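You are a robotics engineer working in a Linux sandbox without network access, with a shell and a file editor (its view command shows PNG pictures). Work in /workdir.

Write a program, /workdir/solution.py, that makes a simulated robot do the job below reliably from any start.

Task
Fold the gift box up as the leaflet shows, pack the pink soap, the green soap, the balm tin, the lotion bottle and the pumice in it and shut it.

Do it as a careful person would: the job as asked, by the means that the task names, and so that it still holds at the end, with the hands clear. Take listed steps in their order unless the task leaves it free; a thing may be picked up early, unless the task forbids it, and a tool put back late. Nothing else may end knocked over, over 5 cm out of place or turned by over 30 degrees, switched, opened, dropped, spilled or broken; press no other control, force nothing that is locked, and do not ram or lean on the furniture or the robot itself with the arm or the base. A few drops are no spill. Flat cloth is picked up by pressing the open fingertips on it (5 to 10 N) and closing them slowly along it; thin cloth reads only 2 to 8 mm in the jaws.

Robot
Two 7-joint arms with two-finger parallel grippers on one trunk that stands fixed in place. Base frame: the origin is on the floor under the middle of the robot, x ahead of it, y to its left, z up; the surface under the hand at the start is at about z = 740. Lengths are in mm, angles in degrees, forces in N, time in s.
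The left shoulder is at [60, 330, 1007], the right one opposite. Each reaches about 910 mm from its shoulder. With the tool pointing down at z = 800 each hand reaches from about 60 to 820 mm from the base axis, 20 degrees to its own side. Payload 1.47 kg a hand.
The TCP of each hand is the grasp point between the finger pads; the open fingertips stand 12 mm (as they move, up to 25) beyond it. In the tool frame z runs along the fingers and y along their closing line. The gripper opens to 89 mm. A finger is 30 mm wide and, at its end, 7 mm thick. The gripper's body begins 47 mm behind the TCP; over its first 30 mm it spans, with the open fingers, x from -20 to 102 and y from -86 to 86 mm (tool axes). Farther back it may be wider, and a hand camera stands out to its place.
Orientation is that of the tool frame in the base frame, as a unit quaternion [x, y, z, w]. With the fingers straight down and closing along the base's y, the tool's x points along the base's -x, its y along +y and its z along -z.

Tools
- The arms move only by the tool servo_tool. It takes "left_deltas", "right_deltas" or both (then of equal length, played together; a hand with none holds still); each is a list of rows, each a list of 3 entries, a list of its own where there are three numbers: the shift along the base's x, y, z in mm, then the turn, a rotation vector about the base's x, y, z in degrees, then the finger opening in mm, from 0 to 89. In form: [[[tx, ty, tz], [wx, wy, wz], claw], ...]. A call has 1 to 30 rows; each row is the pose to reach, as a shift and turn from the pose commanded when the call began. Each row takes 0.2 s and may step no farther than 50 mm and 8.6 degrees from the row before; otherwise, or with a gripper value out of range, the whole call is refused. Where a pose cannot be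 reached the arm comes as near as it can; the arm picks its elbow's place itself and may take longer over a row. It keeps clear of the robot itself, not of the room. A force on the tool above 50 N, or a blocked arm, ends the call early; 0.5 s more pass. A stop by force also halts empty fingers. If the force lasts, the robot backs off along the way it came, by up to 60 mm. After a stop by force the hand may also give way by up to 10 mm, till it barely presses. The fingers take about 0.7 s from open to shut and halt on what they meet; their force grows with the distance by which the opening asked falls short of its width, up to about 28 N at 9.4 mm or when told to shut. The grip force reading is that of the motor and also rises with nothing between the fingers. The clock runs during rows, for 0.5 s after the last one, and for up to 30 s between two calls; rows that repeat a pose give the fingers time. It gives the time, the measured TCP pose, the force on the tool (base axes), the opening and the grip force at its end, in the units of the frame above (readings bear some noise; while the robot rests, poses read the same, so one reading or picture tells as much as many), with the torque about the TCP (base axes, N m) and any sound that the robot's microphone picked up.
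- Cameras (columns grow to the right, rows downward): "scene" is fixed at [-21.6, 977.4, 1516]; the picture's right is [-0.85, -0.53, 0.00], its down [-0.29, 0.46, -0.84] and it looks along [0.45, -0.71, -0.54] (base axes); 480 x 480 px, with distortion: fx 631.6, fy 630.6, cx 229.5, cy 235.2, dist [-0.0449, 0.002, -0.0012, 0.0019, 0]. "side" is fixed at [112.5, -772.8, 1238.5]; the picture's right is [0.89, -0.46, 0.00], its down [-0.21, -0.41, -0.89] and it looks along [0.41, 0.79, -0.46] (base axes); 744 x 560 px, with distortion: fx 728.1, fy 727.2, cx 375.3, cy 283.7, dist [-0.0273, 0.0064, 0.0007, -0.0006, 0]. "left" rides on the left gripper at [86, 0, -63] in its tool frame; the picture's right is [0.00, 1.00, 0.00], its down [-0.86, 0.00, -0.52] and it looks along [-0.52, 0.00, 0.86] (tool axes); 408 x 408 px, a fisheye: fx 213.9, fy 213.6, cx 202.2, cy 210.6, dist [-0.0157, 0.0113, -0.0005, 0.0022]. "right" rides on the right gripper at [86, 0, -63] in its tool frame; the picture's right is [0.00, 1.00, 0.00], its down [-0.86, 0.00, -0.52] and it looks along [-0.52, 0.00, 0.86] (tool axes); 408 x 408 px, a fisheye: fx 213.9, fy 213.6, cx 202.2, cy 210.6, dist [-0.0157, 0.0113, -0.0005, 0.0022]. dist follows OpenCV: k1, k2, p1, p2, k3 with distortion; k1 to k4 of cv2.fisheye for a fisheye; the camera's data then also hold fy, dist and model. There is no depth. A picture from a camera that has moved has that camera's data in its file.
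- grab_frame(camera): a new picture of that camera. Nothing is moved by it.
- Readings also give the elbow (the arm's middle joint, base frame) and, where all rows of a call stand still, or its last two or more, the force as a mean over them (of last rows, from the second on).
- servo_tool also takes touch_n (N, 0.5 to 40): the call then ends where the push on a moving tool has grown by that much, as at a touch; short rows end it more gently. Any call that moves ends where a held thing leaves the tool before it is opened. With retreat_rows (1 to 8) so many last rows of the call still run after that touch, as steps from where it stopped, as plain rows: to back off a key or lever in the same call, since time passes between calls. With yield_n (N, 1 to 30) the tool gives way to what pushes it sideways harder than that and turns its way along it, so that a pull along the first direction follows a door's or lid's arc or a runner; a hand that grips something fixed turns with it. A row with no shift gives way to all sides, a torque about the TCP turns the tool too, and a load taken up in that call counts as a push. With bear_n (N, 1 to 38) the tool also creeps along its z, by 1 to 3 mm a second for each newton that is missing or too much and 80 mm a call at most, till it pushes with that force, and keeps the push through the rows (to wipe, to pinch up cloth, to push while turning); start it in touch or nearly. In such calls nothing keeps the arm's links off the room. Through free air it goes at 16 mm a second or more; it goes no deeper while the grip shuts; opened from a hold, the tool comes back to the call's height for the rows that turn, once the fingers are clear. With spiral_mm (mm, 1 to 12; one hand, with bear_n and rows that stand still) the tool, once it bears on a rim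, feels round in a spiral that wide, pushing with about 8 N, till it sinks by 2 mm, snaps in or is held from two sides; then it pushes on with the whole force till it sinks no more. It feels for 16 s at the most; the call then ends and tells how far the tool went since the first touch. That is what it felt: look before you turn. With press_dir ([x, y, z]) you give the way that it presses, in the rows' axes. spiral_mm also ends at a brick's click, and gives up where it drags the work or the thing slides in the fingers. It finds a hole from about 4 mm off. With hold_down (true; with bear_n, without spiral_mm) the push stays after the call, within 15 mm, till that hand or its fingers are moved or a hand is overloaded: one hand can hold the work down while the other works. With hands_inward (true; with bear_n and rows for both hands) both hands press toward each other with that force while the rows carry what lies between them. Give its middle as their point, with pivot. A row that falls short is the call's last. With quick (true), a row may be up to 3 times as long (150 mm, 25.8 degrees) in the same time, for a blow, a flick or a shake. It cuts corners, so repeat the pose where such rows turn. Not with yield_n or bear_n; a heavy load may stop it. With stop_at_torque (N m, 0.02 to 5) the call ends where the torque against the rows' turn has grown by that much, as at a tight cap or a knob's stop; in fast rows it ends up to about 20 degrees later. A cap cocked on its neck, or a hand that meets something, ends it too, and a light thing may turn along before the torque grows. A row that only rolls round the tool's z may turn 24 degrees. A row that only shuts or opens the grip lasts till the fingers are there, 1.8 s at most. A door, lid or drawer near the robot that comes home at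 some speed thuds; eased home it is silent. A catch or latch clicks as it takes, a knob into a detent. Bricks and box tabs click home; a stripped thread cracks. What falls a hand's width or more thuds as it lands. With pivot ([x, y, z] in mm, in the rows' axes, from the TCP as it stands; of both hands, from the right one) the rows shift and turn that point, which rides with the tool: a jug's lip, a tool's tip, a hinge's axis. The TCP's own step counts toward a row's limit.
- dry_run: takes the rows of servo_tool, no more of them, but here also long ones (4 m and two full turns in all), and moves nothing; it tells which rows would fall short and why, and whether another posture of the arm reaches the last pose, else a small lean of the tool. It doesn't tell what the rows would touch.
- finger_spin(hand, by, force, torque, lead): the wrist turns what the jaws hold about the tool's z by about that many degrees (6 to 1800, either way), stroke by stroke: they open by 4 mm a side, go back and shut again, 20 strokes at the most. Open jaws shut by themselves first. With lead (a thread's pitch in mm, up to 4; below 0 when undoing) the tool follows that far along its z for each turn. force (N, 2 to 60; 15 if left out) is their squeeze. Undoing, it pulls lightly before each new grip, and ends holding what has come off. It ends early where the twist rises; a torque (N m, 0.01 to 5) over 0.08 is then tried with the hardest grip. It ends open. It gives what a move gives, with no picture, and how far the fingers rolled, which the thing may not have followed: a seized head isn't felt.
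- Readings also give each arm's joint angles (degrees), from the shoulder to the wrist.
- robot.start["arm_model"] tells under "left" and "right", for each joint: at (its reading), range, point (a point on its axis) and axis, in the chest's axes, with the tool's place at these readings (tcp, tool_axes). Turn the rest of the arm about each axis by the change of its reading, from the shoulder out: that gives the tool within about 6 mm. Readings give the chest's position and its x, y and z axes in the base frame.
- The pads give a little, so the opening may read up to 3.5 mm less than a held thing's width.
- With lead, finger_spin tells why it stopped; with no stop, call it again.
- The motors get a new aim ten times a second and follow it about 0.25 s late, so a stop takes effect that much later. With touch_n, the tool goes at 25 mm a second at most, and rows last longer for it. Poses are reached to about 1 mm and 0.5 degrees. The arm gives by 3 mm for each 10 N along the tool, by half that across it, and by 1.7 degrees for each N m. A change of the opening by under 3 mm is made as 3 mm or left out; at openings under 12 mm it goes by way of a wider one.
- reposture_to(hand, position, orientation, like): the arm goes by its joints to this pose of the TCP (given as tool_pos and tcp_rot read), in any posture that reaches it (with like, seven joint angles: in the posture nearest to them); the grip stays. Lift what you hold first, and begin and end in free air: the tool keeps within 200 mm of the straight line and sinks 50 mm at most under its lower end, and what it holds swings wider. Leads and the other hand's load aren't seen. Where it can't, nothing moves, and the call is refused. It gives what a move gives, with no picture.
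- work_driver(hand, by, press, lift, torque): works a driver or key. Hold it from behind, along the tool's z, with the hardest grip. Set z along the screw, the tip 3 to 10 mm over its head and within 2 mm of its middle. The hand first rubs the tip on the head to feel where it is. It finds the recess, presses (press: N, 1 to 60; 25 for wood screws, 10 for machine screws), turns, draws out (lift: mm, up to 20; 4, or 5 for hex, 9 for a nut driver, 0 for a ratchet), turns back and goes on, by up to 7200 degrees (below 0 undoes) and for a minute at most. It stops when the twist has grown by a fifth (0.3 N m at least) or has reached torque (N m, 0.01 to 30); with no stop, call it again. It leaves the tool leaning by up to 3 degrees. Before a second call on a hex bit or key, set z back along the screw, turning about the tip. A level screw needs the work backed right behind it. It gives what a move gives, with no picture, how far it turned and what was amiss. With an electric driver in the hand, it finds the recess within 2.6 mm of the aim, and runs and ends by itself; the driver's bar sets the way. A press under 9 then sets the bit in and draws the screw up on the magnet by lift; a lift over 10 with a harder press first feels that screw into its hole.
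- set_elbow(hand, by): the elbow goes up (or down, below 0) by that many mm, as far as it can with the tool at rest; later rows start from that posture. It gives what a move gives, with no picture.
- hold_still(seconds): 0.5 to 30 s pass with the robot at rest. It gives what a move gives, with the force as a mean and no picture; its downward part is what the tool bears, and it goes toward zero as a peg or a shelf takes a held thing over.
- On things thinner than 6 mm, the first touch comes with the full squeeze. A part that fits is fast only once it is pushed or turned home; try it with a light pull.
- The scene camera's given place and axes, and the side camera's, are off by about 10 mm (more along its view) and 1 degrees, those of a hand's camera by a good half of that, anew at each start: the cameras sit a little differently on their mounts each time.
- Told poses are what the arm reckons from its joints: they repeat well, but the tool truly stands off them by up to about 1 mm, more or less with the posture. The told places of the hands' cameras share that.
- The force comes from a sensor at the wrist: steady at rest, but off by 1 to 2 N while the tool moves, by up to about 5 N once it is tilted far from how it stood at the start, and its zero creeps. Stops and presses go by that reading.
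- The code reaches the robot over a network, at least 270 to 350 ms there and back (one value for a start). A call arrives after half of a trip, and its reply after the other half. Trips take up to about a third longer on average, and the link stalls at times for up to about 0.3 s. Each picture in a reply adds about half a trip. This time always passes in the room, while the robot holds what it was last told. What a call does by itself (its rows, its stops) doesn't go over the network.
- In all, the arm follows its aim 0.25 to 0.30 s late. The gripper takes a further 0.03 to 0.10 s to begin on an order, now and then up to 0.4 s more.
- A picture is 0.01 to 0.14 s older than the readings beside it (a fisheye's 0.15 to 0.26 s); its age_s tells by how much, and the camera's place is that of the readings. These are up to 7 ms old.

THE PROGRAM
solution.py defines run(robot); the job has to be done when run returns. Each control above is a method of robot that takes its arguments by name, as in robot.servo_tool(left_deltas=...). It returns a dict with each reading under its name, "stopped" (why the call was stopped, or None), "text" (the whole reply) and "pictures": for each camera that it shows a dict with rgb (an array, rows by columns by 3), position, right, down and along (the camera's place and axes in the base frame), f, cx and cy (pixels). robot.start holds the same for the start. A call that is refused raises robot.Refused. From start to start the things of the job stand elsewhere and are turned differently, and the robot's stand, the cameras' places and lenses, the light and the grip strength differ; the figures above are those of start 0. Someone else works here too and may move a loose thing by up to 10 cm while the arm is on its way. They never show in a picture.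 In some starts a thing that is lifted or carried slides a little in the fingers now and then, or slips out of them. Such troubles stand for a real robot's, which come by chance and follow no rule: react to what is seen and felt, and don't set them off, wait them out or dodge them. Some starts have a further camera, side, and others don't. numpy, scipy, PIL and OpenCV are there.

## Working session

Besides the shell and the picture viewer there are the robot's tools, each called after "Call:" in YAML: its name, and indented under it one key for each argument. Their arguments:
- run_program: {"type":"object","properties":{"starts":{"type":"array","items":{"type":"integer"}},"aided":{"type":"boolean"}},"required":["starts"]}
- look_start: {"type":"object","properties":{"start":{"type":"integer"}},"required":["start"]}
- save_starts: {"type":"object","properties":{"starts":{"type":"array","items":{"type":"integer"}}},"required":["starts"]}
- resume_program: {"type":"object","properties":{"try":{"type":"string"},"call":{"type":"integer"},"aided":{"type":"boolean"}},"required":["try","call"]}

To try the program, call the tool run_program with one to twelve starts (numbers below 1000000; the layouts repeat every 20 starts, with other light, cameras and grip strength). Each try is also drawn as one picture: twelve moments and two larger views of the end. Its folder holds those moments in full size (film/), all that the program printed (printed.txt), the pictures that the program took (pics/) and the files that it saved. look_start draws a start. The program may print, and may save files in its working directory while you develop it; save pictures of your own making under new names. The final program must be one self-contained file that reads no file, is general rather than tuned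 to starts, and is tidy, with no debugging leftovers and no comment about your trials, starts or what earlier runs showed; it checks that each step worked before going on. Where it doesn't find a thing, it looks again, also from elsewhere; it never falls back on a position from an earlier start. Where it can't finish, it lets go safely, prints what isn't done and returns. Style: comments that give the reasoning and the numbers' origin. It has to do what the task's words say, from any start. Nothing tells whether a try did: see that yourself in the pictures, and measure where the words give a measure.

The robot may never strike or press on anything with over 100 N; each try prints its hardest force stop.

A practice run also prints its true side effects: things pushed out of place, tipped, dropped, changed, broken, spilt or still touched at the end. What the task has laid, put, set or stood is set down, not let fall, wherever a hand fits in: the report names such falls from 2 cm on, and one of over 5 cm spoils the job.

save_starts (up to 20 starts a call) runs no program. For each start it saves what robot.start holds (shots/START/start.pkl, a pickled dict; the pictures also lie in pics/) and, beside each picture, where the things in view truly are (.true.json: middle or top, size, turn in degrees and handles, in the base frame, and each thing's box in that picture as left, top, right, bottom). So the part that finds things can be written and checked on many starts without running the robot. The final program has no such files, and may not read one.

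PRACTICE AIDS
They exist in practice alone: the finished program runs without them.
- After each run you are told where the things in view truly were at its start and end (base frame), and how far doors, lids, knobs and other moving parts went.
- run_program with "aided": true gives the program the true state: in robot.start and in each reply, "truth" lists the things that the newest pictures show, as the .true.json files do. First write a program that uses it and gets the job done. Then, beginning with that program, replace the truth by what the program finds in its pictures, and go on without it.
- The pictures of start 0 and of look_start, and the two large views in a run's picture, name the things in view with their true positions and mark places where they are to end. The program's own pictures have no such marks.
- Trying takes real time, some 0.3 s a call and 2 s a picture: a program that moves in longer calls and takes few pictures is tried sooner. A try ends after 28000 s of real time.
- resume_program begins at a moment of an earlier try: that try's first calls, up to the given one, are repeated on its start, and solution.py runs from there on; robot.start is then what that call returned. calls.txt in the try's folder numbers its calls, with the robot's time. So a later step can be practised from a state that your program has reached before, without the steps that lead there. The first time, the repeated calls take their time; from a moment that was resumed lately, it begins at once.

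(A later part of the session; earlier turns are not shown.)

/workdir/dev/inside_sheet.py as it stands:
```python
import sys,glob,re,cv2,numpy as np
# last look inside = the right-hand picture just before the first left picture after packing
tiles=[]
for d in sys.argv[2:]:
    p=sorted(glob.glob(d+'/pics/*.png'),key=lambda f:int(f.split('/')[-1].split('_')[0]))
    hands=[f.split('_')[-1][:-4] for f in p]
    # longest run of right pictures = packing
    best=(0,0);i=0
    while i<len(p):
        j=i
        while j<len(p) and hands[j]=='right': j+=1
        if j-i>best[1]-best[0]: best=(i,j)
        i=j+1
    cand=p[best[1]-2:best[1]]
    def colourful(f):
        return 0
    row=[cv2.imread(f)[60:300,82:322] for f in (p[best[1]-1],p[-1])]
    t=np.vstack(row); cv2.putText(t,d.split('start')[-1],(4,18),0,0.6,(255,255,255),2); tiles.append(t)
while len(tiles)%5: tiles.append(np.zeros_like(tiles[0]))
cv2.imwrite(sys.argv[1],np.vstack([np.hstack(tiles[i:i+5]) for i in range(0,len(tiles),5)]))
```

Call:
run_program:
  starts: [110,111,112,113,114,115,116,117,118,119]

```text
start 110: the program ran to its end; ended at 1580 s after 706 calls; force stops 0; side effects: none; picture: runs/080_start110/film.png
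truly, at the start (base frame, mm): gift box middle [479.0, 269.0, 741.0], turned -53.0 degrees; pink soap middle [522.0, -214.0, 759.0], turned 21.0 degrees; gift box inside top [481.0, 271.0, 743.0], turned -53.0 degrees; green soap middle [605.0, -96.0, 759.0], turned 21.0 degrees; balm tin middle [636.0, -175.0, 758.0], turned 21.0 degrees; lotion bottle middle [498.0, -137.0, 759.0], turned 21.0 degrees; pumice middle [474.0, -61.0, 759.0], turned 21.0 degrees; gift box front wall middle [401.0, 211.0, 741.0], turned to -0.0 degrees (shut 90.0, open 0.0); gift box wall top middle [379.0, 194.0, 741.0], turned to -0.0 degrees (shut 90.0, open 0.0); gift box inner wall middle [357.0, 178.0, 741.0], turned to -0.0 degrees (shut 90.0, open 0.0); gift box right front ear middle [472.0, 113.0, 741.0], turned to -0.0 degrees (shut 90.0, open 0.0); gift box right side middle [552.0, 173.0, 741.0], turned to 0.0 degrees (shut 90.0, open 0.0); gift box left front ear middle [327.0, 306.0, 741.0], turned to -0.0 degrees (shut 90.0, open 0.0); gift box left side middle [407.0, 366.0, 741.0], turned to 0.0 degrees (shut 90.0, open 0.0); gift box back wall middle [558.0, 328.0, 741.0], turned to -0.0 degrees (shut 90.0, open 0.0); gift box fittings board middle [555.0, -105.0, 744.0], turned 21.0 degrees
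truly, at the end (base frame, mm): gift box middle [428.0, 180.0, 741.0], turned -87.0 degrees; pink soap middle [399.0, 236.0, 753.0], turned -177.0 degrees; gift box inside top [430.0, 180.0, 743.0], turned -87.0 degrees; green soap middle [402.0, 183.0, 753.0], turned -177.0 degrees; balm tin middle [458.0, 232.0, 752.0], turned 129.0 degrees; lotion bottle middle [464.0, 159.0, 753.0], turned 93.0 degrees; pumice middle [405.0, 126.0, 753.0], turned -177.0 degrees; gift box right lid wing middle [435.0, 87.0, 771.0], turned to 87.7 degrees (shut 90.0, open 0.0); gift box left lid wing middle [425.0, 273.0, 771.0], turned to 87.7 degrees (shut 90.0, open 0.0); gift box right side middle [434.0, 83.0, 766.0], turned to 89.2 degrees (shut 90.0, open 0.0); gift box left side middle [423.0, 277.0, 766.0], turned to 89.3 degrees (shut 90.0, open 0.0); gift box left back ear middle [492.0, 253.0, 766.0], turned to 95.5 degrees (shut 90.0, open 0.0); gift box right back ear middle [500.0, 114.0, 766.0], turned to 95.0 degrees (shut 90.0, open 0.0); gift box lid middle [433.0, 180.0, 789.0], turned to 89.9 degrees (shut 90.0, open 0.0); gift box right front ear middle [361.0, 108.0, 766.0], turned to 89.6 degrees (shut 90.0, open 0.0); gift box left front ear middle [354.0, 243.0, 766.0], turned to 89.6 degrees (shut 90.0, open 0.0)
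truly, parts that move: gift box front wall turns from 90 (shut) to 0 (open) degrees: -0 at the start, -0.1 to 90.7 on the way, 89.5 at the end; gift box wall top turns from 90 (shut) to 0 (open) degrees: -0 at the start, -0 to 82.8 on the way, 81 at the end; gift box inner wall turns from 90 (shut) to 0 (open) degrees: -0 at the start, -0 to 123 on the way, 98 at the end; gift box right front ear turns from 90 (shut) to 0 (open) degrees: -0 at the start, -8.8 to 158.3 on the way, 89.6 at the end; gift box right side turns from 90 (shut) to 0 (open) degrees: 0 at the start, 0 to 138.8 on the way, 89.2 at the end; gift box left front ear turns from 90 (shut) to 0 (open) degrees: -0 at the start, -8.2 to 158.1 on the way, 89.6 at the end; gift box left side turns from 90 (shut) to 0 (open) degrees: 0 at the start, 0 to 138.4 on the way, 89.3 at the end; gift box back wall turns from 90 (shut) to 0 (open) degrees: -0 at the start, -0.4 to 90.7 on the way, 90.7 at the end
trying again: the finger did not meet the table beside the right wing
trying again: the finger did not meet the table beside the right wing
trying again: the finger did not meet the table beside the right wing
trying again: the finger did not meet the table beside the right wing
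trying again: the finger did not meet the table beside the right wing
trying again: the pumice is no longer where it was seen

start 111: the program ran to its end; ended at 1192 s after 567 calls; force stops 0; side effects: none; picture: runs/080_start111/film.png
truly, at the start (base frame, mm): gift box middle [366.0, 291.0, 741.0], turned -63.0 degrees; pink soap middle [335.0, -36.0, 759.0], turned -73.0 degrees; gift box inside top [367.0, 292.0, 743.0], turned -63.0 degrees; green soap middle [446.0, -128.0, 759.0], turned -73.0 degrees; balm tin middle [364.0, -153.0, 758.0], turned -73.0 degrees; lotion bottle middle [413.0, -18.0, 759.0], turned -73.0 degrees; pumice middle [491.0, 0.0, 759.0], turned -73.0 degrees; gift box right side middle [420.0, 183.0, 741.0], turned to 0.0 degrees (shut 90.0, open 0.0); gift box right back ear middle [507.0, 227.0, 741.0], turned to 0.0 degrees (shut 90.0, open 0.0); gift box right front ear middle [331.0, 138.0, 741.0], turned to -0.0 degrees (shut 90.0, open 0.0); gift box back wall middle [454.0, 335.0, 741.0], turned to -0.0 degrees (shut 90.0, open 0.0); gift box front wall middle [278.0, 247.0, 741.0], turned to -0.0 degrees (shut 90.0, open 0.0); gift box fittings board middle [441.0, -77.0, 744.0], turned -73.0 degrees; gift box wall top middle [254.0, 234.0, 741.0], turned to -0.0 degrees (shut 90.0, open 0.0); gift box right lid wing middle [589.0, 280.0, 741.0], turned to 0.0 degrees (shut 90.0, open 0.0); gift box inner wall middle [230.0, 222.0, 741.0], turned to -0.0 degrees (shut 90.0, open 0.0)
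truly, at the end (base frame, mm): gift box middle [347.0, 220.0, 741.0], turned -87.0 degrees; pink soap middle [319.0, 278.0, 753.0], turned 3.0 degrees; gift box inside top [349.0, 221.0, 743.0], turned -87.0 degrees; green soap middle [321.0, 222.0, 753.0], turned 3.0 degrees; balm tin middle [377.0, 274.0, 752.0], turned 16.0 degrees; lotion bottle middle [382.0, 182.0, 753.0], turned -87.0 degrees; pumice middle [325.0, 167.0, 753.0], turned 3.0 degrees; gift box right lid wing middle [354.0, 128.0, 770.0], turned to 87.7 degrees (shut 90.0, open 0.0); gift box left lid wing middle [344.0, 313.0, 770.0], turned to 87.7 degrees (shut 90.0, open 0.0); gift box right side middle [352.0, 124.0, 766.0], turned to 89.3 degrees (shut 90.0, open 0.0); gift box left side middle [342.0, 317.0, 766.0], turned to 89.3 degrees (shut 90.0, open 0.0); gift box left back ear middle [412.0, 294.0, 766.0], turned to 94.0 degrees (shut 90.0, open 0.0); gift box right back ear middle [419.0, 154.0, 766.0], turned to 95.2 degrees (shut 90.0, open 0.0); gift box lid middle [351.0, 221.0, 789.0], turned to 90.2 degrees (shut 90.0, open 0.0); gift box right front ear middle [280.0, 149.0, 766.0], turned to 89.6 degrees (shut 90.0, open 0.0); gift box left front ear middle [273.0, 284.0, 766.0], turned to 89.6 degrees (shut 90.0, open 0.0)
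truly, parts that move: gift box right side turns from 90 (shut) to 0 (open) degrees: 0 at the start, 0 to 138.3 on the way, 89.3 at the end; gift box right back ear turns from 90 (shut) to 0 (open) degrees: 0 at the start, -7.9 to 166.6 on the way, 95.2 at the end; gift box right front ear turns from 90 (shut) to 0 (open) degrees: -0 at the start, -7.9 to 156.3 on the way, 89.6 at the end; gift box back wall turns from 90 (shut) to 0 (open) degrees: -0 at the start, -0.2 to 90.6 on the way, 90.6 at the end; gift box front wall turns from 90 (shut) to 0 (open) degrees: -0 at the start, -0.2 to 90.7 on the way, 89.5 at the end; gift box wall top turns from 90 (shut) to 0 (open) degrees: -0 at the start, -0 to 79.7 on the way, 78 at the end; gift box right lid wing turns from 90 (shut) to 0 (open) degrees: 0 at the start, 0 to 94.7 on the way, 87.7 at the end; gift box inner wall turns from 90 (shut) to 0 (open) degrees: -0 at the start, -0 to 123.9 on the way, 101 at the end
trying again: stopped in row 8 (right hand): the arm was blocked; the commanded pose is now the measured one

start 112: the program ran to its end; ended at 1165 s after 532 calls; force stops 0; side effects: none; picture: runs/080_start112/film.png
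truly, at the start (base frame, mm): gift box middle [462.0, 222.0, 741.0], turned 17.0 degrees; pink soap middle [602.0, -85.0, 759.0], turned -147.0 degrees; gift box inside top [461.0, 224.0, 743.0], turned 17.0 degrees; green soap middle [544.0, -218.0, 759.0], turned -147.0 degrees; balm tin middle [498.0, -146.0, 758.0], turned -147.0 degrees; lotion bottle middle [641.0, -155.0, 759.0], turned -147.0 degrees; pumice middle [680.0, -225.0, 759.0], turned -147.0 degrees; gift box left side middle [346.0, 187.0, 741.0], turned to 0.0 degrees (shut 90.0, open 0.0); gift box front wall middle [490.0, 128.0, 741.0], turned to -0.0 degrees (shut 90.0, open 0.0); gift box fittings board middle [592.0, -199.0, 744.0], turned -147.0 degrees; gift box left front ear middle [375.0, 92.0, 741.0], turned to -0.0 degrees (shut 90.0, open 0.0); gift box wall top middle [498.0, 102.0, 741.0], turned to -0.0 degrees (shut 90.0, open 0.0); gift box inner wall middle [506.0, 76.0, 741.0], turned to -0.0 degrees (shut 90.0, open 0.0); gift box back wall middle [433.0, 316.0, 741.0], turned to -0.0 degrees (shut 90.0, open 0.0); gift box left back ear middle [318.0, 281.0, 741.0], turned to 0.0 degrees (shut 90.0, open 0.0); gift box right side middle [577.0, 257.0, 741.0], turned to 0.0 degrees (shut 90.0, open 0.0)
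truly, at the end (base frame, mm): gift box middle [398.0, 163.0, 741.0], turned -87.0 degrees; pink soap middle [371.0, 224.0, 753.0], turned 3.0 degrees; gift box inside top [399.0, 163.0, 743.0], turned -87.0 degrees; green soap middle [373.0, 167.0, 753.0], turned 3.0 degrees; balm tin middle [432.0, 219.0, 752.0], turned -54.0 degrees; lotion bottle middle [433.0, 127.0, 753.0], turned -87.0 degrees; pumice middle [377.0, 113.0, 753.0], turned 1.0 degrees; gift box right lid wing middle [405.0, 71.0, 770.0], turned to 87.7 degrees (shut 90.0, open 0.0); gift box left lid wing middle [394.0, 256.0, 770.0], turned to 87.7 degrees (shut 90.0, open 0.0); gift box right side middle [403.0, 67.0, 766.0], turned to 89.3 degrees (shut 90.0, open 0.0); gift box left side middle [392.0, 260.0, 766.0], turned to 89.5 degrees (shut 90.0, open 0.0); gift box left back ear middle [463.0, 237.0, 766.0], turned to 94.1 degrees (shut 90.0, open 0.0); gift box right back ear middle [470.0, 97.0, 766.0], turned to 94.6 degrees (shut 90.0, open 0.0); gift box lid middle [402.0, 164.0, 788.0], turned to 90.6 degrees (shut 90.0, open 0.0); gift box right front ear middle [331.0, 92.0, 766.0], turned to 89.6 degrees (shut 90.0, open 0.0); gift box back wall middle [471.0, 167.0, 766.0], turned to 90.6 degrees (shut 90.0, open 0.0)
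truly, parts that move: gift box left side turns from 90 (shut) to 0 (open) degrees: 0 at the start, 0 to 139.7 on the way, 89.5 at the end; gift box front wall turns from 90 (shut) to 0 (open) degrees: -0 at the start, -0 to 90.7 on the way, 89.5 at the end; gift box left front ear turns from 90 (shut) to 0 (open) degrees: -0 at the start, -10.8 to 156 on the way, 89.6 at the end; gift box wall top turns from 90 (shut) to 0 (open) degrees: -0 at the start, -0 to 81.9 on the way, 80.4 at the end; gift box inner wall turns from 90 (shut) to 0 (open) degrees: -0 at the start, -0 to 123.2 on the way, 98.7 at the end; gift box back wall turns from 90 (shut) to 0 (open) degrees: -0 at the start, -0.2 to 90.6 on the way, 90.6 at the end; gift box left back ear turns from 90 (shut) to 0 (open) degrees: 0 at the start, -10.7 to 161.8 on the way, 94.1 at the end; gift box right side turns from 90 (shut) to 0 (open) degrees: 0 at the start, 0 to 139.5 on the way, 89.3 at the end

start 113: the program ran to its end; ended at 1160 s after 556 calls; force stops 0; side effects: none; picture: runs/080_start113/film.png
truly, at the start (base frame, mm): gift box middle [401.0, 265.0, 741.0], turned -78.0 degrees; pink soap middle [374.0, -7.0, 759.0], turned -120.0 degrees; gift box inside top [403.0, 265.0, 743.0], turned -78.0 degrees; green soap middle [384.0, -151.0, 759.0], turned -120.0 degrees; balm tin middle [310.0, -109.0, 758.0], turned -120.0 degrees; lotion bottle middle [441.0, -51.0, 759.0], turned -120.0 degrees; pumice middle [508.0, -94.0, 759.0], turned -120.0 degrees; gift box fittings board middle [417.0, -112.0, 744.0], turned -120.0 degrees; gift box right side middle [426.0, 147.0, 741.0], turned to 0.0 degrees (shut 90.0, open 0.0); gift box front wall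 middle [305.0, 244.0, 741.0], turned to -0.0 degrees (shut 90.0, open 0.0); gift box back wall middle [497.0, 285.0, 741.0], turned to -0.0 degrees (shut 90.0, open 0.0); gift box right front ear middle [329.0, 126.0, 741.0], turned to -0.0 degrees (shut 90.0, open 0.0); gift box right back ear middle [522.0, 167.0, 741.0], turned to 0.0 degrees (shut 90.0, open 0.0); gift box wall top middle [278.0, 238.0, 741.0], turned to -0.0 degrees (shut 90.0, open 0.0); gift box inner wall middle [252.0, 233.0, 741.0], turned to 0.0 degrees (shut 90.0, open 0.0); gift box left side middle [376.0, 383.0, 741.0], turned to 0.0 degrees (shut 90.0, open 0.0)
truly, at the end (base frame, mm): gift box middle [312.0, 190.0, 741.0], turned -87.0 degrees; pink soap middle [283.0, 244.0, 753.0], turned 4.0 degrees; gift box inside top [314.0, 190.0, 743.0], turned -87.0 degrees; green soap middle [287.0, 188.0, 753.0], turned 4.0 degrees; balm tin middle [341.0, 240.0, 752.0], turned -41.0 degrees; lotion bottle middle [350.0, 150.0, 753.0], turned -86.0 degrees; pumice middle [290.0, 132.0, 753.0], turned 3.0 degrees; gift box right lid wing middle [319.0, 98.0, 771.0], turned to 87.6 degrees (shut 90.0, open 0.0); gift box left lid wing middle [308.0, 283.0, 771.0], turned to 87.7 degrees (shut 90.0, open 0.0); gift box right side middle [318.0, 94.0, 766.0], turned to 89.2 degrees (shut 90.0, open 0.0); gift box left side middle [306.0, 287.0, 766.0], turned to 89.3 degrees (shut 90.0, open 0.0); gift box left back ear middle [377.0, 264.0, 766.0], turned to 93.2 degrees (shut 90.0, open 0.0); gift box right back ear middle [385.0, 125.0, 766.0], turned to 93.0 degrees (shut 90.0, open 0.0); gift box lid middle [316.0, 191.0, 789.0], turned to 89.7 degrees (shut 90.0, open 0.0); gift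 box right front ear middle [245.0, 119.0, 766.0], turned to 89.6 degrees (shut 90.0, open 0.0); gift box back wall middle [386.0, 195.0, 766.0], turned to 90.6 degrees (shut 90.0, open 0.0)
truly, parts that move: gift box right side turns from 90 (shut) to 0 (open) degrees: 0 at the start, 0 to 138.6 on the way, 89.2 at the end; gift box front wall turns from 90 (shut) to 0 (open) degrees: -0 at the start, -0.1 to 90.7 on the way, 89.5 at the end; gift box back wall turns from 90 (shut) to 0 (open) degrees: -0 at the start, -0.3 to 90.6 on the way, 90.6 at the end; gift box right front ear turns from 90 (shut) to 0 (open) degrees: -0 at the start, -8.4 to 159.6 on the way, 89.6 at the end; gift box right back ear turns from 90 (shut) to 0 (open) degrees: 0 at the start, -8.4 to 167.9 on the way, 93 at the end; gift box wall top turns from 90 (shut) to 0 (open) degrees: -0 at the start, -0 to 83.4 on the way, 81.7 at the end; gift box inner wall turns from 90 (shut) to 0 (open) degrees: 0 at the start, 0 to 122.8 on the way, 97.4 at the end; gift box left side turns from 90 (shut) to 0 (open) degrees: 0 at the start, 0 to 140 on the way, 89.3 at the end
trying again: the lotion bottle did not go down into its place

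start 114: the program ran to its end; ended at 1607 s after 749 calls; force stops 0; side effects: none; picture: runs/080_start114/film.png
truly, at the start (base frame, mm): gift box middle [475.0, 157.0, 741.0], turned -17.0 degrees; pink soap middle [526.0, -119.0, 759.0], turned -155.0 degrees; gift box inside top [476.0, 159.0, 743.0], turned -17.0 degrees; green soap middle [452.0, -242.0, 759.0], turned -155.0 degrees; balm tin middle [416.0, -165.0, 758.0], turned -155.0 degrees; lotion bottle middle [556.0, -193.0, 759.0], turned -155.0 degrees; pumice middle [585.0, -268.0, 759.0], turned -155.0 degrees; gift box fittings board middle [501.0, -230.0, 744.0], turned -155.0 degrees; gift box front wall middle [447.0, 63.0, 741.0], turned to -0.0 degrees (shut 90.0, open 0.0); gift box wall top middle [439.0, 37.0, 741.0], turned to -0.0 degrees (shut 90.0, open 0.0); gift box inner wall middle [431.0, 11.0, 741.0], turned to -0.0 degrees (shut 90.0, open 0.0); gift box left side middle [360.0, 192.0, 741.0], turned to 0.0 degrees (shut 90.0, open 0.0); gift box left front ear middle [331.0, 97.0, 741.0], turned to -0.0 degrees (shut 90.0, open 0.0); gift box right side middle [591.0, 122.0, 741.0], turned to 0.0 degrees (shut 90.0, open 0.0); gift box right front ear middle [561.0, 27.0, 741.0], turned to -0.0 degrees (shut 90.0, open 0.0); gift box back wall middle [504.0, 251.0, 741.0], turned to -0.0 degrees (shut 90.0, open 0.0)
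truly, at the end (base frame, mm): gift box middle [344.0, 152.0, 741.0], turned -86.0 degrees; pink soap middle [311.0, 204.0, 753.0], turned 5.0 degrees; gift box inside top [346.0, 152.0, 743.0], turned -86.0 degrees; green soap middle [317.0, 150.0, 753.0], turned 5.0 degrees; balm tin middle [374.0, 201.0, 752.0], turned -60.0 degrees; lotion bottle middle [380.0, 110.0, 753.0], turned -85.0 degrees; pumice middle [322.0, 94.0, 753.0], turned 3.0 degrees; gift box right lid wing middle [354.0, 60.0, 778.0], turned to 87.7 degrees (shut 90.0, open 0.0); gift box left lid wing middle [340.0, 245.0, 778.0], turned to 87.5 degrees (shut 90.0, open 0.0); gift box right side middle [351.0, 56.0, 766.0], turned to 89.6 degrees (shut 90.0, open 0.0); gift box left side middle [337.0, 249.0, 766.0], turned to 89.0 degrees (shut 90.0, open 0.0); gift box left back ear middle [410.0, 227.0, 766.0], turned to 89.3 degrees (shut 90.0, open 0.0); gift box right back ear middle [420.0, 88.0, 766.0], turned to 89.4 degrees (shut 90.0, open 0.0); gift box lid middle [352.0, 153.0, 796.0], turned to 87.6 degrees (shut 90.0, open 0.0); gift box right front ear middle [278.0, 80.0, 766.0], turned to 89.6 degrees (shut 90.0, open 0.0); gift box back wall middle [419.0, 158.0, 766.0], turned to 86.9 degrees (shut 90.0, open 0.0)
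truly, parts that move: gift box front wall turns from 90 (shut) to 0 (open) degrees: -0 at the start, -0.2 to 90.7 on the way, 89.5 at the end; gift box wall top turns from 90 (shut) to 0 (open) degrees: -0 at the start, -0 to 82.3 on the way, 80.2 at the end; gift box inner wall turns from 90 (shut) to 0 (open) degrees: -0 at the start, -0 to 122.7 on the way, 98.8 at the end; gift box left side turns from 90 (shut) to 0 (open) degrees: 0 at the start, 0 to 139.3 on the way, 89 at the end; gift box left front ear turns from 90 (shut) to 0 (open) degrees: -0 at the start, -9.9 to 156.9 on the way, 89.6 at the end; gift box right side turns from 90 (shut) to 0 (open) degrees: 0 at the start, 0 to 138.7 on the way, 89.6 at the end; gift box right front ear turns from 90 (shut) to 0 (open) degrees: -0 at the start, -8.7 to 162.2 on the way, 89.6 at the end; gift box back wall turns from 90 (shut) to 0 (open) degrees: -0 at the start, -0.5 to 90.6 on the way, 86.9 at the end
trying again: the lotion bottle did not go down into its place
trying again: the lid does not go home
trying again: the lid does not go home
trying again: the lid does not go home
trying again: the lid does not go home
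trying again: the lid does not go home
trying again: the lid does not go home
not done: lid (gave up at the lid)

start 115: the program ran to its end; ended at 1201 s after 556 calls; force stops 0; side effects: none; picture: runs/080_start115/film.png
truly, at the start (base frame, mm): gift box middle [431.0, 297.0, 741.0], turned -91.0 degrees; pink soap middle [332.0, -74.0, 759.0], turned -57.0 degrees; gift box inside top [433.0, 297.0, 743.0], turned -91.0 degrees; green soap middle [464.0, -131.0, 759.0], turned -57.0 degrees; balm tin middle [393.0, -177.0, 758.0], turned -57.0 degrees; lotion bottle middle [402.0, -34.0, 759.0], turned -57.0 degrees; pumice middle [472.0, 5.0, 759.0], turned -57.0 degrees; gift box right side middle [428.0, 177.0, 741.0], turned to 0.0 degrees (shut 90.0, open 0.0); gift box back wall middle [529.0, 295.0, 741.0], turned to -0.0 degrees (shut 90.0, open 0.0); gift box front wall middle [333.0, 300.0, 741.0], turned to -0.0 degrees (shut 90.0, open 0.0); gift box wall top middle [305.0, 300.0, 741.0], turned to -0.0 degrees (shut 90.0, open 0.0); gift box right back ear middle [526.0, 175.0, 741.0], turned to 0.0 degrees (shut 90.0, open 0.0); gift box right front ear middle [328.0, 179.0, 741.0], turned to -0.0 degrees (shut 90.0, open 0.0); gift box left side middle [434.0, 418.0, 741.0], turned to 0.0 degrees (shut 90.0, open 0.0); gift box fittings board middle [446.0, -84.0, 744.0], turned -57.0 degrees; gift box inner wall middle [278.0, 301.0, 741.0], turned to 0.0 degrees (shut 90.0, open 0.0)
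truly, at the end (base frame, mm): gift box middle [340.0, 224.0, 741.0], turned -87.0 degrees; pink soap middle [314.0, 283.0, 753.0], turned 2.0 degrees; gift box inside top [342.0, 224.0, 743.0], turned -87.0 degrees; green soap middle [316.0, 227.0, 753.0], turned 2.0 degrees; balm tin middle [373.0, 277.0, 752.0], turned 26.0 degrees; lotion bottle middle [376.0, 188.0, 753.0], turned -87.0 degrees; pumice middle [319.0, 172.0, 753.0], turned 2.0 degrees; gift box right lid wing middle [346.0, 132.0, 770.0], turned to 87.7 degrees (shut 90.0, open 0.0); gift box left lid wing middle [337.0, 317.0, 770.0], turned to 87.7 degrees (shut 90.0, open 0.0); gift box right side middle [345.0, 127.0, 766.0], turned to 89.2 degrees (shut 90.0, open 0.0); gift box left side middle [335.0, 321.0, 766.0], turned to 89.2 degrees (shut 90.0, open 0.0); gift box left back ear middle [405.0, 297.0, 766.0], turned to 94.8 degrees (shut 90.0, open 0.0); gift box right back ear middle [412.0, 158.0, 766.0], turned to 94.4 degrees (shut 90.0, open 0.0); gift box lid middle [344.0, 224.0, 789.0], turned to 90.0 degrees (shut 90.0, open 0.0); gift box right front ear middle [272.0, 153.0, 766.0], turned to 89.6 degrees (shut 90.0, open 0.0); gift box left front ear middle [266.0, 288.0, 766.0], turned to 89.6 degrees (shut 90.0, open 0.0)
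truly, parts that move: gift box right side turns from 90 (shut) to 0 (open) degrees: 0 at the start, 0 to 139.6 on the way, 89.2 at the end; gift box back wall turns from 90 (shut) to 0 (open) degrees: -0 at the start, -0.2 to 90.6 on the way, 90.6 at the end; gift box front wall turns from 90 (shut) to 0 (open) degrees: -0 at the start, -0.1 to 90.7 on the way, 89.5 at the end; gift box wall top turns from 90 (shut) to 0 (open) degrees: -0 at the start, -0 to 83.2 on the way, 81.8 at the end; gift box right back ear turns from 90 (shut) to 0 (open) degrees: 0 at the start, -10.5 to 163.3 on the way, 94.4 at the end; gift box right front ear turns from 90 (shut) to 0 (open) degrees: -0 at the start, -10.5 to 156.4 on the way, 89.6 at the end; gift box left side turns from 90 (shut) to 0 (open) degrees: 0 at the start, 0 to 139.2 on the way, 89.2 at the end; gift box inner wall turns from 90 (shut) to 0 (open) degrees: 0 at the start, 0 to 126.1 on the way, 97.3 at the end
trying again: the balm tin is no longer where it was seen

start 116: the program ran to its end; ended at 1105 s after 512 calls; force stops 0; side effects: none; picture: runs/080_start116/film.png
truly, at the start (base frame, mm): gift box middle [439.0, 58.0, 741.0], turned -66.0 degrees; pink soap middle [442.0, -409.0, 759.0], turned 27.0 degrees; gift box inside top [441.0, 59.0, 743.0], turned -66.0 degrees; green soap middle [513.0, -284.0, 759.0], turned 27.0 degrees; balm tin middle [551.0, -359.0, 758.0], turned 27.0 degrees; lotion bottle middle [410.0, -335.0, 759.0], turned 27.0 degrees; pumice middle [379.0, -262.0, 759.0], turned 27.0 degrees; gift box front wall middle [349.0, 18.0, 741.0], turned to -0.0 degrees (shut 90.0, open 0.0); gift box wall top middle [324.0, 7.0, 741.0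], turned to -0.0 degrees (shut 90.0, open 0.0); gift box inner wall middle [299.0, -3.0, 741.0], turned to 0.0 degrees (shut 90.0, open 0.0); gift box right front ear middle [396.0, -93.0, 741.0], turned to -0.0 degrees (shut 90.0, open 0.0); gift box right side middle [488.0, -52.0, 741.0], turned to 0.0 degrees (shut 90.0, open 0.0); gift box left front ear middle [299.0, 128.0, 741.0], turned to -0.0 degrees (shut 90.0, open 0.0); gift box left side middle [390.0, 168.0, 741.0], turned to 0.0 degrees (shut 90.0, open 0.0); gift box back wall middle [529.0, 98.0, 741.0], turned to -0.0 degrees (shut 90.0, open 0.0); gift box right back ear middle [577.0, -13.0, 741.0], turned to 0.0 degrees (shut 90.0, open 0.0)
truly, at the end (base frame, mm): gift box middle [347.0, 139.0, 741.0], turned -88.0 degrees; pink soap middle [322.0, 197.0, 753.0], turned -178.0 degrees; gift box inside top [349.0, 139.0, 743.0], turned -88.0 degrees; green soap middle [326.0, 143.0, 753.0], turned -178.0 degrees; balm tin middle [381.0, 191.0, 752.0], turned 149.0 degrees; lotion bottle middle [383.0, 115.0, 753.0], turned 92.0 degrees; pumice middle [327.0, 86.0, 753.0], turned -178.0 degrees; gift box right lid wing middle [352.0, 46.0, 771.0], turned to 87.7 degrees (shut 90.0, open 0.0); gift box left lid wing middle [345.0, 231.0, 771.0], turned to 87.7 degrees (shut 90.0, open 0.0); gift box right side middle [351.0, 42.0, 766.0], turned to 89.2 degrees (shut 90.0, open 0.0); gift box left side middle [344.0, 235.0, 766.0], turned to 89.2 degrees (shut 90.0, open 0.0); gift box left back ear middle [414.0, 211.0, 766.0], turned to 93.5 degrees (shut 90.0, open 0.0); gift box right back ear middle [419.0, 71.0, 766.0], turned to 93.8 degrees (shut 90.0, open 0.0); gift box lid middle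 [352.0, 139.0, 789.0], turned to 89.9 degrees (shut 90.0, open 0.0); gift box right front ear middle [279.0, 68.0, 766.0], turned to 89.6 degrees (shut 90.0, open 0.0); gift box left front ear middle [274.0, 203.0, 766.0], turned to 89.6 degrees (shut 90.0, open 0.0)
truly, parts that move: gift box front wall turns from 90 (shut) to 0 (open) degrees: -0 at the start, -0.1 to 90.7 on the way, 89.5 at the end; gift box wall top turns from 90 (shut) to 0 (open) degrees: -0 at the start, -0 to 82.8 on the way, 80.6 at the end; gift box inner wall turns from 90 (shut) to 0 (open) degrees: 0 at the start, 0 to 124.6 on the way, 98.4 at the end; gift box right front ear turns from 90 (shut) to 0 (open) degrees: -0 at the start, -9.4 to 158.9 on the way, 89.6 at the end; gift box right side turns from 90 (shut) to 0 (open) degrees: 0 at the start, 0 to 139 on the way, 89.2 at the end; gift box left front ear turns from 90 (shut) to 0 (open) degrees: -0 at the start, -8.5 to 161.9 on the way, 89.6 at the end; gift box left side turns from 90 (shut) to 0 (open) degrees: 0 at the start, 0 to 138.6 on the way, 89.2 at the end; gift box back wall turns from 90 (shut) to 0 (open) degrees: -0 at the start, -0.5 to 90.6 on the way, 90.6 at the end

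start 117: the program ran to its end; ended at 1142 s after 540 calls; force stops 0; side effects: none; picture: runs/080_start117/film.png
truly, at the start (base frame, mm): gift box middle [427.0, 86.0, 741.0], turned -62.0 degrees; pink soap middle [407.0, -176.0, 759.0], turned -109.0 degrees; gift box inside top [428.0, 87.0, 743.0], turned -62.0 degrees; green soap middle [443.0, -316.0, 759.0], turned -109.0 degrees; balm tin middle [363.0, -288.0, 758.0], turned -109.0 degrees; lotion bottle middle [481.0, -207.0, 759.0], turned -109.0 degrees; pumice middle [555.0, -238.0, 759.0], turned -109.0 degrees; gift box fittings board middle [469.0, -272.0, 744.0], turned -109.0 degrees; gift box front wall middle [340.0, 40.0, 741.0], turned to -0.0 degrees (shut 90.0, open 0.0); gift box wall top middle [316.0, 27.0, 741.0], turned to -0.0 degrees (shut 90.0, open 0.0); gift box inner wall middle [292.0, 15.0, 741.0], turned to -0.0 degrees (shut 90.0, open 0.0); gift box right front ear middle [395.0, -67.0, 741.0], turned to -0.0 degrees (shut 90.0, open 0.0); gift box right side middle [483.0, -20.0, 741.0], turned to 0.0 degrees (shut 90.0, open 0.0); gift box left front ear middle [282.0, 146.0, 741.0], turned to -0.0 degrees (shut 90.0, open 0.0); gift box left side middle [370.0, 193.0, 741.0], turned to 0.0 degrees (shut 90.0, open 0.0); gift box back wall middle [514.0, 132.0, 741.0], turned to -0.0 degrees (shut 90.0, open 0.0)
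truly, at the end (base frame, mm): gift box middle [357.0, 141.0, 741.0], turned -87.0 degrees; pink soap middle [329.0, 200.0, 753.0], turned 2.0 degrees; gift box inside top [358.0, 141.0, 743.0], turned -87.0 degrees; green soap middle [330.0, 144.0, 753.0], turned 3.0 degrees; balm tin middle [386.0, 194.0, 752.0], turned -2.0 degrees; lotion bottle middle [391.0, 104.0, 753.0], turned -87.0 degrees; pumice middle [334.0, 88.0, 753.0], turned 3.0 degrees; gift box right lid wing middle [363.0, 49.0, 771.0], turned to 87.7 degrees (shut 90.0, open 0.0); gift box left lid wing middle [353.0, 234.0, 771.0], turned to 87.7 degrees (shut 90.0, open 0.0); gift box right side middle [362.0, 44.0, 766.0], turned to 89.2 degrees (shut 90.0, open 0.0); gift box left side middle [351.0, 238.0, 766.0], turned to 89.4 degrees (shut 90.0, open 0.0); gift box left back ear middle [421.0, 214.0, 766.0], turned to 94.7 degrees (shut 90.0, open 0.0); gift box right back ear middle [429.0, 75.0, 766.0], turned to 94.1 degrees (shut 90.0, open 0.0); gift box lid middle [361.0, 141.0, 789.0], turned to 89.9 degrees (shut 90.0, open 0.0); gift box right front ear middle [289.0, 70.0, 766.0], turned to 89.6 degrees (shut 90.0, open 0.0); gift box left front ear middle [282.0, 205.0, 766.0], turned to 89.6 degrees (shut 90.0, open 0.0)
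truly, parts that move: gift box front wall turns from 90 (shut) to 0 (open) degrees: -0 at the start, -0.2 to 90.7 on the way, 89.5 at the end; gift box wall top turns from 90 (shut) to 0 (open) degrees: -0 at the start, -0 to 80.4 on the way, 78.7 at the end; gift box inner wall turns from 90 (shut) to 0 (open) degrees: -0 at the start, -0 to 123.3 on the way, 100.3 at the end; gift box right front ear turns from 90 (shut) to 0 (open) degrees: -0 at the start, -9 to 155.9 on the way, 89.6 at the end; gift box right side turns from 90 (shut) to 0 (open) degrees: 0 at the start, 0 to 138.9 on the way, 89.2 at the end; gift box left front ear turns from 90 (shut) to 0 (open) degrees: -0 at the start, -6.8 to 158.1 on the way, 89.6 at the end; gift box left side turns from 90 (shut) to 0 (open) degrees: 0 at the start, 0 to 137.8 on the way, 89.4 at the end; gift box back wall turns from 90 (shut) to 0 (open) degrees: -0 at the start, -0.5 to 90.6 on the way, 90.6 at the end
trying again: the inner wall is blocked

start 118: the program ran to its end; ended at 1115 s after 533 calls; force stops 1, the hardest at 51 N; side effects: none; picture: runs/080_start118/film.png
truly, at the start (base frame, mm): gift box middle [435.0, 225.0, 741.0], turned -37.0 degrees; pink soap middle [509.0, -49.0, 759.0], turned -161.0 degrees; gift box inside top [436.0, 227.0, 743.0], turned -37.0 degrees; green soap middle [421.0, -164.0, 759.0], turned -161.0 degrees; balm tin middle [394.0, -84.0, 758.0], turned -161.0 degrees; lotion bottle middle [530.0, -127.0, 759.0], turned -161.0 degrees; pumice middle [551.0, -204.0, 759.0], turned -161.0 degrees; gift box right back ear middle [590.0, 232.0, 741.0], turned to 0.0 degrees (shut 90.0, open 0.0); gift box right lid wing middle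 [639.0, 316.0, 741.0], turned to 0.0 degrees (shut 90.0, open 0.0); gift box back wall middle [494.0, 304.0, 741.0], turned to -0.0 degrees (shut 90.0, open 0.0); gift box right side middle [532.0, 153.0, 741.0], turned to 0.0 degrees (shut 90.0, open 0.0); gift box lid middle [549.0, 379.0, 741.0], turned to 0.0 degrees (shut 90.0, open 0.0); gift box fittings board middle [472.0, -157.0, 744.0], turned -161.0 degrees; gift box lid flap middle [602.0, 450.0, 741.0], turned to 0.0 degrees (shut 90.0, open 0.0); gift box right front ear middle [472.0, 73.0, 741.0], turned to -0.0 degrees (shut 90.0, open 0.0); gift box left back ear middle [397.0, 376.0, 741.0], turned to 0.0 degrees (shut 90.0, open 0.0)
truly, at the end (base frame, mm): gift box middle [336.0, 199.0, 741.0], turned -87.0 degrees; pink soap middle [310.0, 256.0, 753.0], turned 2.0 degrees; gift box inside top [338.0, 199.0, 743.0], turned -87.0 degrees; green soap middle [312.0, 201.0, 753.0], turned 3.0 degrees; balm tin middle [368.0, 251.0, 752.0], turned -68.0 degrees; lotion bottle middle [372.0, 162.0, 753.0], turned -88.0 degrees; pumice middle [316.0, 146.0, 753.0], turned 4.0 degrees; gift box right lid wing middle [343.0, 107.0, 770.0], turned to 87.7 degrees (shut 90.0, open 0.0); gift box left lid wing middle [333.0, 292.0, 770.0], turned to 87.7 degrees (shut 90.0, open 0.0); gift box right side middle [342.0, 102.0, 766.0], turned to 89.2 degrees (shut 90.0, open 0.0); gift box left side middle [331.0, 296.0, 766.0], turned to 89.2 degrees (shut 90.0, open 0.0); gift box left back ear middle [402.0, 273.0, 766.0], turned to 93.6 degrees (shut 90.0, open 0.0); gift box right back ear middle [409.0, 133.0, 766.0], turned to 94.1 degrees (shut 90.0, open 0.0); gift box lid middle [341.0, 199.0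, 789.0], turned to 90.1 degrees (shut 90.0, open 0.0); gift box right front ear middle [269.0, 128.0, 766.0], turned to 89.6 degrees (shut 90.0, open 0.0); gift box left front ear middle [262.0, 263.0, 766.0], turned to 89.6 degrees (shut 90.0, open 0.0)
truly, parts that move: gift box right back ear turns from 90 (shut) to 0 (open) degrees: 0 at the start, -10.4 to 165.9 on the way, 94.1 at the end; gift box right lid wing turns from 90 (shut) to 0 (open) degrees: 0 at the start, 0 to 93.1 on the way, 87.7 at the end; gift box back wall turns from 90 (shut) to 0 (open) degrees: -0 at the start, -0.2 to 90.6 on the way, 90.6 at the end; gift box right side turns from 90 (shut) to 0 (open) degrees: 0 at the start, 0 to 139.5 on the way, 89.2 at the end; gift box lid turns from 90 (shut) to 0 (open) degrees: 0 at the start, -0.2 to 90.1 on the way, 90.1 at the end; gift box lid flap turns from 90 (shut) to 0 (open) degrees: 0 at the start, 0 to 172 on the way, 103 at the end; gift box right front ear turns from 90 (shut) to 0 (open) degrees: -0 at the start, -10.5 to 159.5 on the way, 89.6 at the end; gift box left back ear turns from 90 (shut) to 0 (open) degrees: 0 at the start, -8.7 to 162.6 on the way, 93.6 at the end
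trying again: stopped in row 3 (left hand): the force on the tool passed its limit at 51 N (the readings are from after the stop); the commanded pose is now the measured one

start 119: the program ran to its end; ended at 1078 s after 517 calls; force stops 0; side effects: none; picture: runs/080_start119/film.png
truly, at the start (base frame, mm): gift box middle [452.0, 239.0, 741.0], turned -118.0 degrees; pink soap middle [603.0, -172.0, 759.0], turned 135.0 degrees; gift box inside top [454.0, 238.0, 743.0], turned -118.0 degrees; green soap middle [461.0, -144.0, 759.0], turned 135.0 degrees; balm tin middle [521.0, -83.0, 758.0], turned 135.0 degrees; lotion bottle middle [542.0, -225.0, 759.0], turned 135.0 degrees; pumice middle [482.0, -278.0, 759.0], turned 135.0 degrees; gift box right side middle [396.0, 132.0, 741.0], turned to 0.0 degrees (shut 90.0, open 0.0); gift box right back ear middle [483.0, 87.0, 741.0], turned to 0.0 degrees (shut 90.0, open 0.0); gift box back wall middle [539.0, 193.0, 741.0], turned to -0.0 degrees (shut 90.0, open 0.0); gift box right front ear middle [308.0, 179.0, 741.0], turned to -0.0 degrees (shut 90.0, open 0.0); gift box right lid wing middle [573.0, 51.0, 741.0], turned to 0.0 degrees (shut 90.0, open 0.0); gift box front wall middle [365.0, 284.0, 741.0], turned to -0.0 degrees (shut 90.0, open 0.0); gift box lid middle [621.0, 150.0, 741.0], turned to 0.0 degrees (shut 90.0, open 0.0); gift box wall top middle [341.0, 297.0, 741.0], turned to -0.0 degrees (shut 90.0, open 0.0); gift box fittings board middle [489.0, -186.0, 744.0], turned 135.0 degrees
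truly, at the end (base frame, mm): gift box middle [342.0, 199.0, 741.0], turned -86.0 degrees; pink soap middle [312.0, 255.0, 753.0], turned -176.0 degrees; gift box inside top [343.0, 199.0, 743.0], turned -86.0 degrees; green soap middle [316.0, 201.0, 753.0], turned -176.0 degrees; balm tin middle [372.0, 252.0, 752.0], turned -131.0 degrees; lotion bottle middle [377.0, 179.0, 753.0], turned 94.0 degrees; pumice middle [321.0, 144.0, 753.0], turned -175.0 degrees; gift box right lid wing middle [350.0, 107.0, 771.0], turned to 87.7 degrees (shut 90.0, open 0.0); gift box left lid wing middle [336.0, 292.0, 771.0], turned to 87.7 degrees (shut 90.0, open 0.0); gift box right side middle [349.0, 103.0, 766.0], turned to 89.2 degrees (shut 90.0, open 0.0); gift box left side middle [334.0, 296.0, 766.0], turned to 89.3 degrees (shut 90.0, open 0.0); gift box left back ear middle [405.0, 274.0, 766.0], turned to 94.0 degrees (shut 90.0, open 0.0); gift box right back ear middle [416.0, 135.0, 766.0], turned to 93.8 degrees (shut 90.0, open 0.0); gift box lid middle [346.0, 199.0, 789.0], turned to 89.8 degrees (shut 90.0, open 0.0); gift box right front ear middle [276.0, 126.0, 766.0], turned to 89.6 degrees (shut 90.0, open 0.0); gift box back wall middle [415.0, 205.0, 766.0], turned to 90.6 degrees (shut 90.0, open 0.0)
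truly, parts that move: gift box right side turns from 90 (shut) to 0 (open) degrees: 0 at the start, 0 to 138.7 on the way, 89.2 at the end; gift box right back ear turns from 90 (shut) to 0 (open) degrees: 0 at the start, -8.7 to 164.3 on the way, 93.8 at the end; gift box back wall turns from 90 (shut) to 0 (open) degrees: -0 at the start, -0.3 to 90.6 on the way, 90.6 at the end; gift box right front ear turns from 90 (shut) to 0 (open) degrees: -0 at the start, -8.7 to 157.2 on the way, 89.6 at the end; gift box right lid wing turns from 90 (shut) to 0 (open) degrees: 0 at the start, 0 to 95.6 on the way, 87.7 at the end; gift box front wall turns from 90 (shut) to 0 (open) degrees: -0 at the start, -0.1 to 90.6 on the way, 89.5 at the end; gift box lid turns from 90 (shut) to 0 (open) degrees: 0 at the start, -0.3 to 89.8 on the way, 89.8 at the end; gift box wall top turns from 90 (shut) to 0 (open) degrees: -0 at the start, -0 to 83.5 on the way, 82 at the end
```

```bash
cd /workdir; python3 dev/inside_sheet.py m.png runs/080_start11?; cat src/10_geom.py; cat src/00_head.py
```

```text
# ---------------------------------------------------------------- geometry

def sind(a):
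    return math.sin(math.radians(a))


def cosd(a):
    return math.cos(math.radians(a))


def wrap(a):
    return (a + 180) % 360 - 180


def heading(a):
    """Level unit vector at azimuth a."""
    return np.array([cosd(a), sind(a), 0.0])


def unit(v):
    return v / np.linalg.norm(v)


def azimuth(v):
    return math.degrees(math.atan2(v[1], v[0]))


def turn(vector):
    return Rotation.from_rotvec(np.asarray(vector, float), degrees=True).as_matrix()


def turn_vector(matrix):
    return Rotation.from_matrix(matrix).as_rotvec(degrees=True)


def tool_axes(camera, lean=0.0, toward=0.0):
    """Fingers down, the camera on the side of azimuth `camera`, the body leaning toward an azimuth."""
    return turn(heading(toward + 90) * lean) @ turn(UP * camera) @ np.diag([1.0, -1.0, -1.0])


def split_axes(axes):
    """The reverse of tool_axes: the camera's azimuth, and the lean as a rotation vector."""
    body = -axes[:, 2]
    axis = np.cross(UP, body)
    size = np.linalg.norm(axis)
    lean = axis / size * math.degrees(math.atan2(size, body[2])) if size > 1e-9 else np.zeros(3)
    return azimuth((turn(-lean) @ axes)[:, 0]), lean


def both_ways(half):
    """An outline that is symmetric in X, from its right half."""
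    return half + [(-x, y) for x, y in reversed(half)]


# The blank as measured in rectified pictures.  Each panel has its parent, a point of its crease,
# the azimuth in which it points away from that crease, and its outline, all lying flat.
CARD = 2.6
SIDE_X, WALL_Y, EAR_Y, WING_X = 96.5, 74.1, 70.6, 92.0
TOP_Y, INNER_Y, LID_Y, FLAP_Y = -121.8, -129.2, 122.1, 260.2
SIDE_LENGTH, INNER_EDGE, FLAP_LENGTH, WING_LENGTH = 48.0, -176.0, 39.5, 40.0
PANELS = {
    "floor": (None, (0, 0), 0, both_ways([(SIDE_X, -WALL_Y), (SIDE_X, WALL_Y)])),
    "front wall": ("floor", (0, -WALL_Y), -90, both_ways([(96.5, TOP_Y), (96.5, -WALL_Y)])),
    "wall top": ("front wall", (0, TOP_Y), -90, both_ways([(94, INNER_Y), (94, TOP_Y)])),
    "inner wall": ("wall top", (0, INNER_Y), -90, both_ways(
        [(35, INNER_EDGE), (37, -179), (70, -179), (72, INNER_EDGE), (91.2, INNER_EDGE), (93.8, INNER_Y)])),
    "back wall": ("floor", (0, WALL_Y), 90, both_ways([(96.5, WALL_Y), (96.5, LID_Y)])),
    "lid": ("back wall", (0, LID_Y), 90, both_ways([(WING_X, LID_Y), (WING_X, FLAP_Y)])),
    "flap": ("lid", (0, FLAP_Y), 90, both_ways([(87.3, FLAP_Y), (75.6, FLAP_Y + FLAP_LENGTH)])),
}
for _side, _s in SIGN.items():
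    for _name, _parent, (_x, _y), _out, _outline in (
            ("side", "floor", (SIDE_X, 0), 90 - 90 * _s,
             [(SIDE_X, -EAR_Y), (144.5, -EAR_Y), (144.5, EAR_Y), (SIDE_X, EAR_Y)]),
            ("front ear", _side + " side", (120, -EAR_Y), -90,
             [(99, -EAR_Y), (99, -131.5), (133, -131.5), (142.7, -112), (142.7, -EAR_Y)]),
            ("back ear", _side + " side", (120, EAR_Y), 90,
             [(99, EAR_Y), (99, 125.6), (133, 125.6), (142.7, 106), (142.7, EAR_Y)]),
            ("wing", "lid", (WING_X, 190), 90 - 90 * _s,
             [(WING_X, 127.3), (111, 136.5), (123.5, 154), (132, 174), (132, 238), (WING_X, 253.7)])):
        PANELS[f"{_side} {_name}"] = (_parent, (_s * _x, _y), _out, [(_s * x, y) for x, y in _outline])


def rim_samples(spacing=5.0):
    """Points along all panel rims in the card's middle plane: panel number, place, outward direction."""
    rows = []
    for number, (_, _, _, outline) in enumerate(PANELS.values()):
        corners = np.array(outline, float)
        sense = np.sign(cv2.contourArea(corners.astype(np.float32), True))
        for a, b in zip(corners, np.roll(corners, -1, axis=0)):
            length = np.linalg.norm(b - a)
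            out = sense * np.array([b[1] - a[1], a[0] - b[0]]) / length
            count = max(1, round(length / spacing))
            rows += [[number, *(a + (b - a) * i / count), CARD / 2, *out, 0, i > 0] for i in range(count)]
    rows = np.array(rows)
    return rows[:, 0].astype(int), rows[:, 1:4], rows[:, 4:7], rows[:, 7] > 0


RIM_PANEL, RIM_POINT, RIM_OUT, RIM_STRAIGHT = rim_samples()


@lru_cache(maxsize=64)
def panel_frames(angles):
    """For each panel, the rotation and the shift in the box frame that take it from flat to folded."""
    frames = {None: (np.eye(3), np.zeros(3))}
    for (name, (parent, crease, out, _)), angle in zip(PANELS.items(), angles):
        axes, shift = frames[parent]
        folded = axes @ turn(heading(out - 90) * angle)
        frames[name] = (folded, shift + (axes - folded) @ [*crease, CARD / 2])
    return np.array([frames[name][0] for name in PANELS]), np.array([frames[name][1] for name in PANELS])


class Box:
    """Where the box lies on the table, and the angle of each of its creases."""

    def __init__(self, x, y, yaw, folds=None):
        self.centre, self.yaw = np.array([x, y, TABLE]), yaw
        self.X, self.Y = heading(yaw), heading(yaw + 90)
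        self.basis = np.array([self.X, self.Y, UP]).T
        self.folds = {**dict.fromkeys(PANELS, 0.0), **(folds or {})}

    def at(self, x, y, z=0.0):
        return self.centre + self.basis @ [x, y, z]

    def local(self, point):
        return (point - self.centre) @ self.basis

    def toward(self, angle):
        return heading(self.yaw + angle)

    def moved(self, x, y, yaw):
        return Box(x, y, yaw, self.folds)

    def folded(self, folds):
        return Box(*self.centre[:2], self.yaw, {**self.folds, **folds})

    def frames(self):
        axes, shift = panel_frames(tuple(self.folds.values()))
        return self.basis @ axes, self.centre + shift @ self.basis.T

    def place(self, panel=RIM_PANEL, flat=RIM_POINT):
        """Where points of the flat blank are now; by default all the rim samples."""
        axes, shift = self.frames()
        return np.einsum("nij,nj->ni", axes[panel], flat) + shift[panel]


"""Fold the gift box as the leaflet shows, pack the five things in it and shut it.

One hand holds the blank down while a shut fingertip of the other lifts a
panel by its cut edge and folds it past upright, since card springs back by
about half.  The hand cameras calibrate themselves on the flat blank and then
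follow the box by fitting a hinged model of it to its yellow outline, which
also tells how far each fold has stayed.

Lengths are in mm, angles in degrees, forces in N.  Box frame: origin on the
table under the middle of the floor, X toward the right side, Y toward the lid.
"""
import contextlib
import math
from collections import namedtuple
from functools import lru_cache

import cv2
import numpy as np
from scipy.optimize import least_squares
from scipy.spatial.transform import Rotation

TABLE = 740.0                      # height of the table, from the task
UP = np.array([0.0, 0.0, 1.0])
HANDS = ("left", "right")
OTHER = {"left": "right", "right": "left"}
SIGN = {"left": -1, "right": 1}    # sign of X on that side of the box


class Upset(Exception):
    """A move went otherwise than planned: the hands must come up and look before anything is tried again."""


class Failed(Exception):
    """The job cannot be finished."""
```

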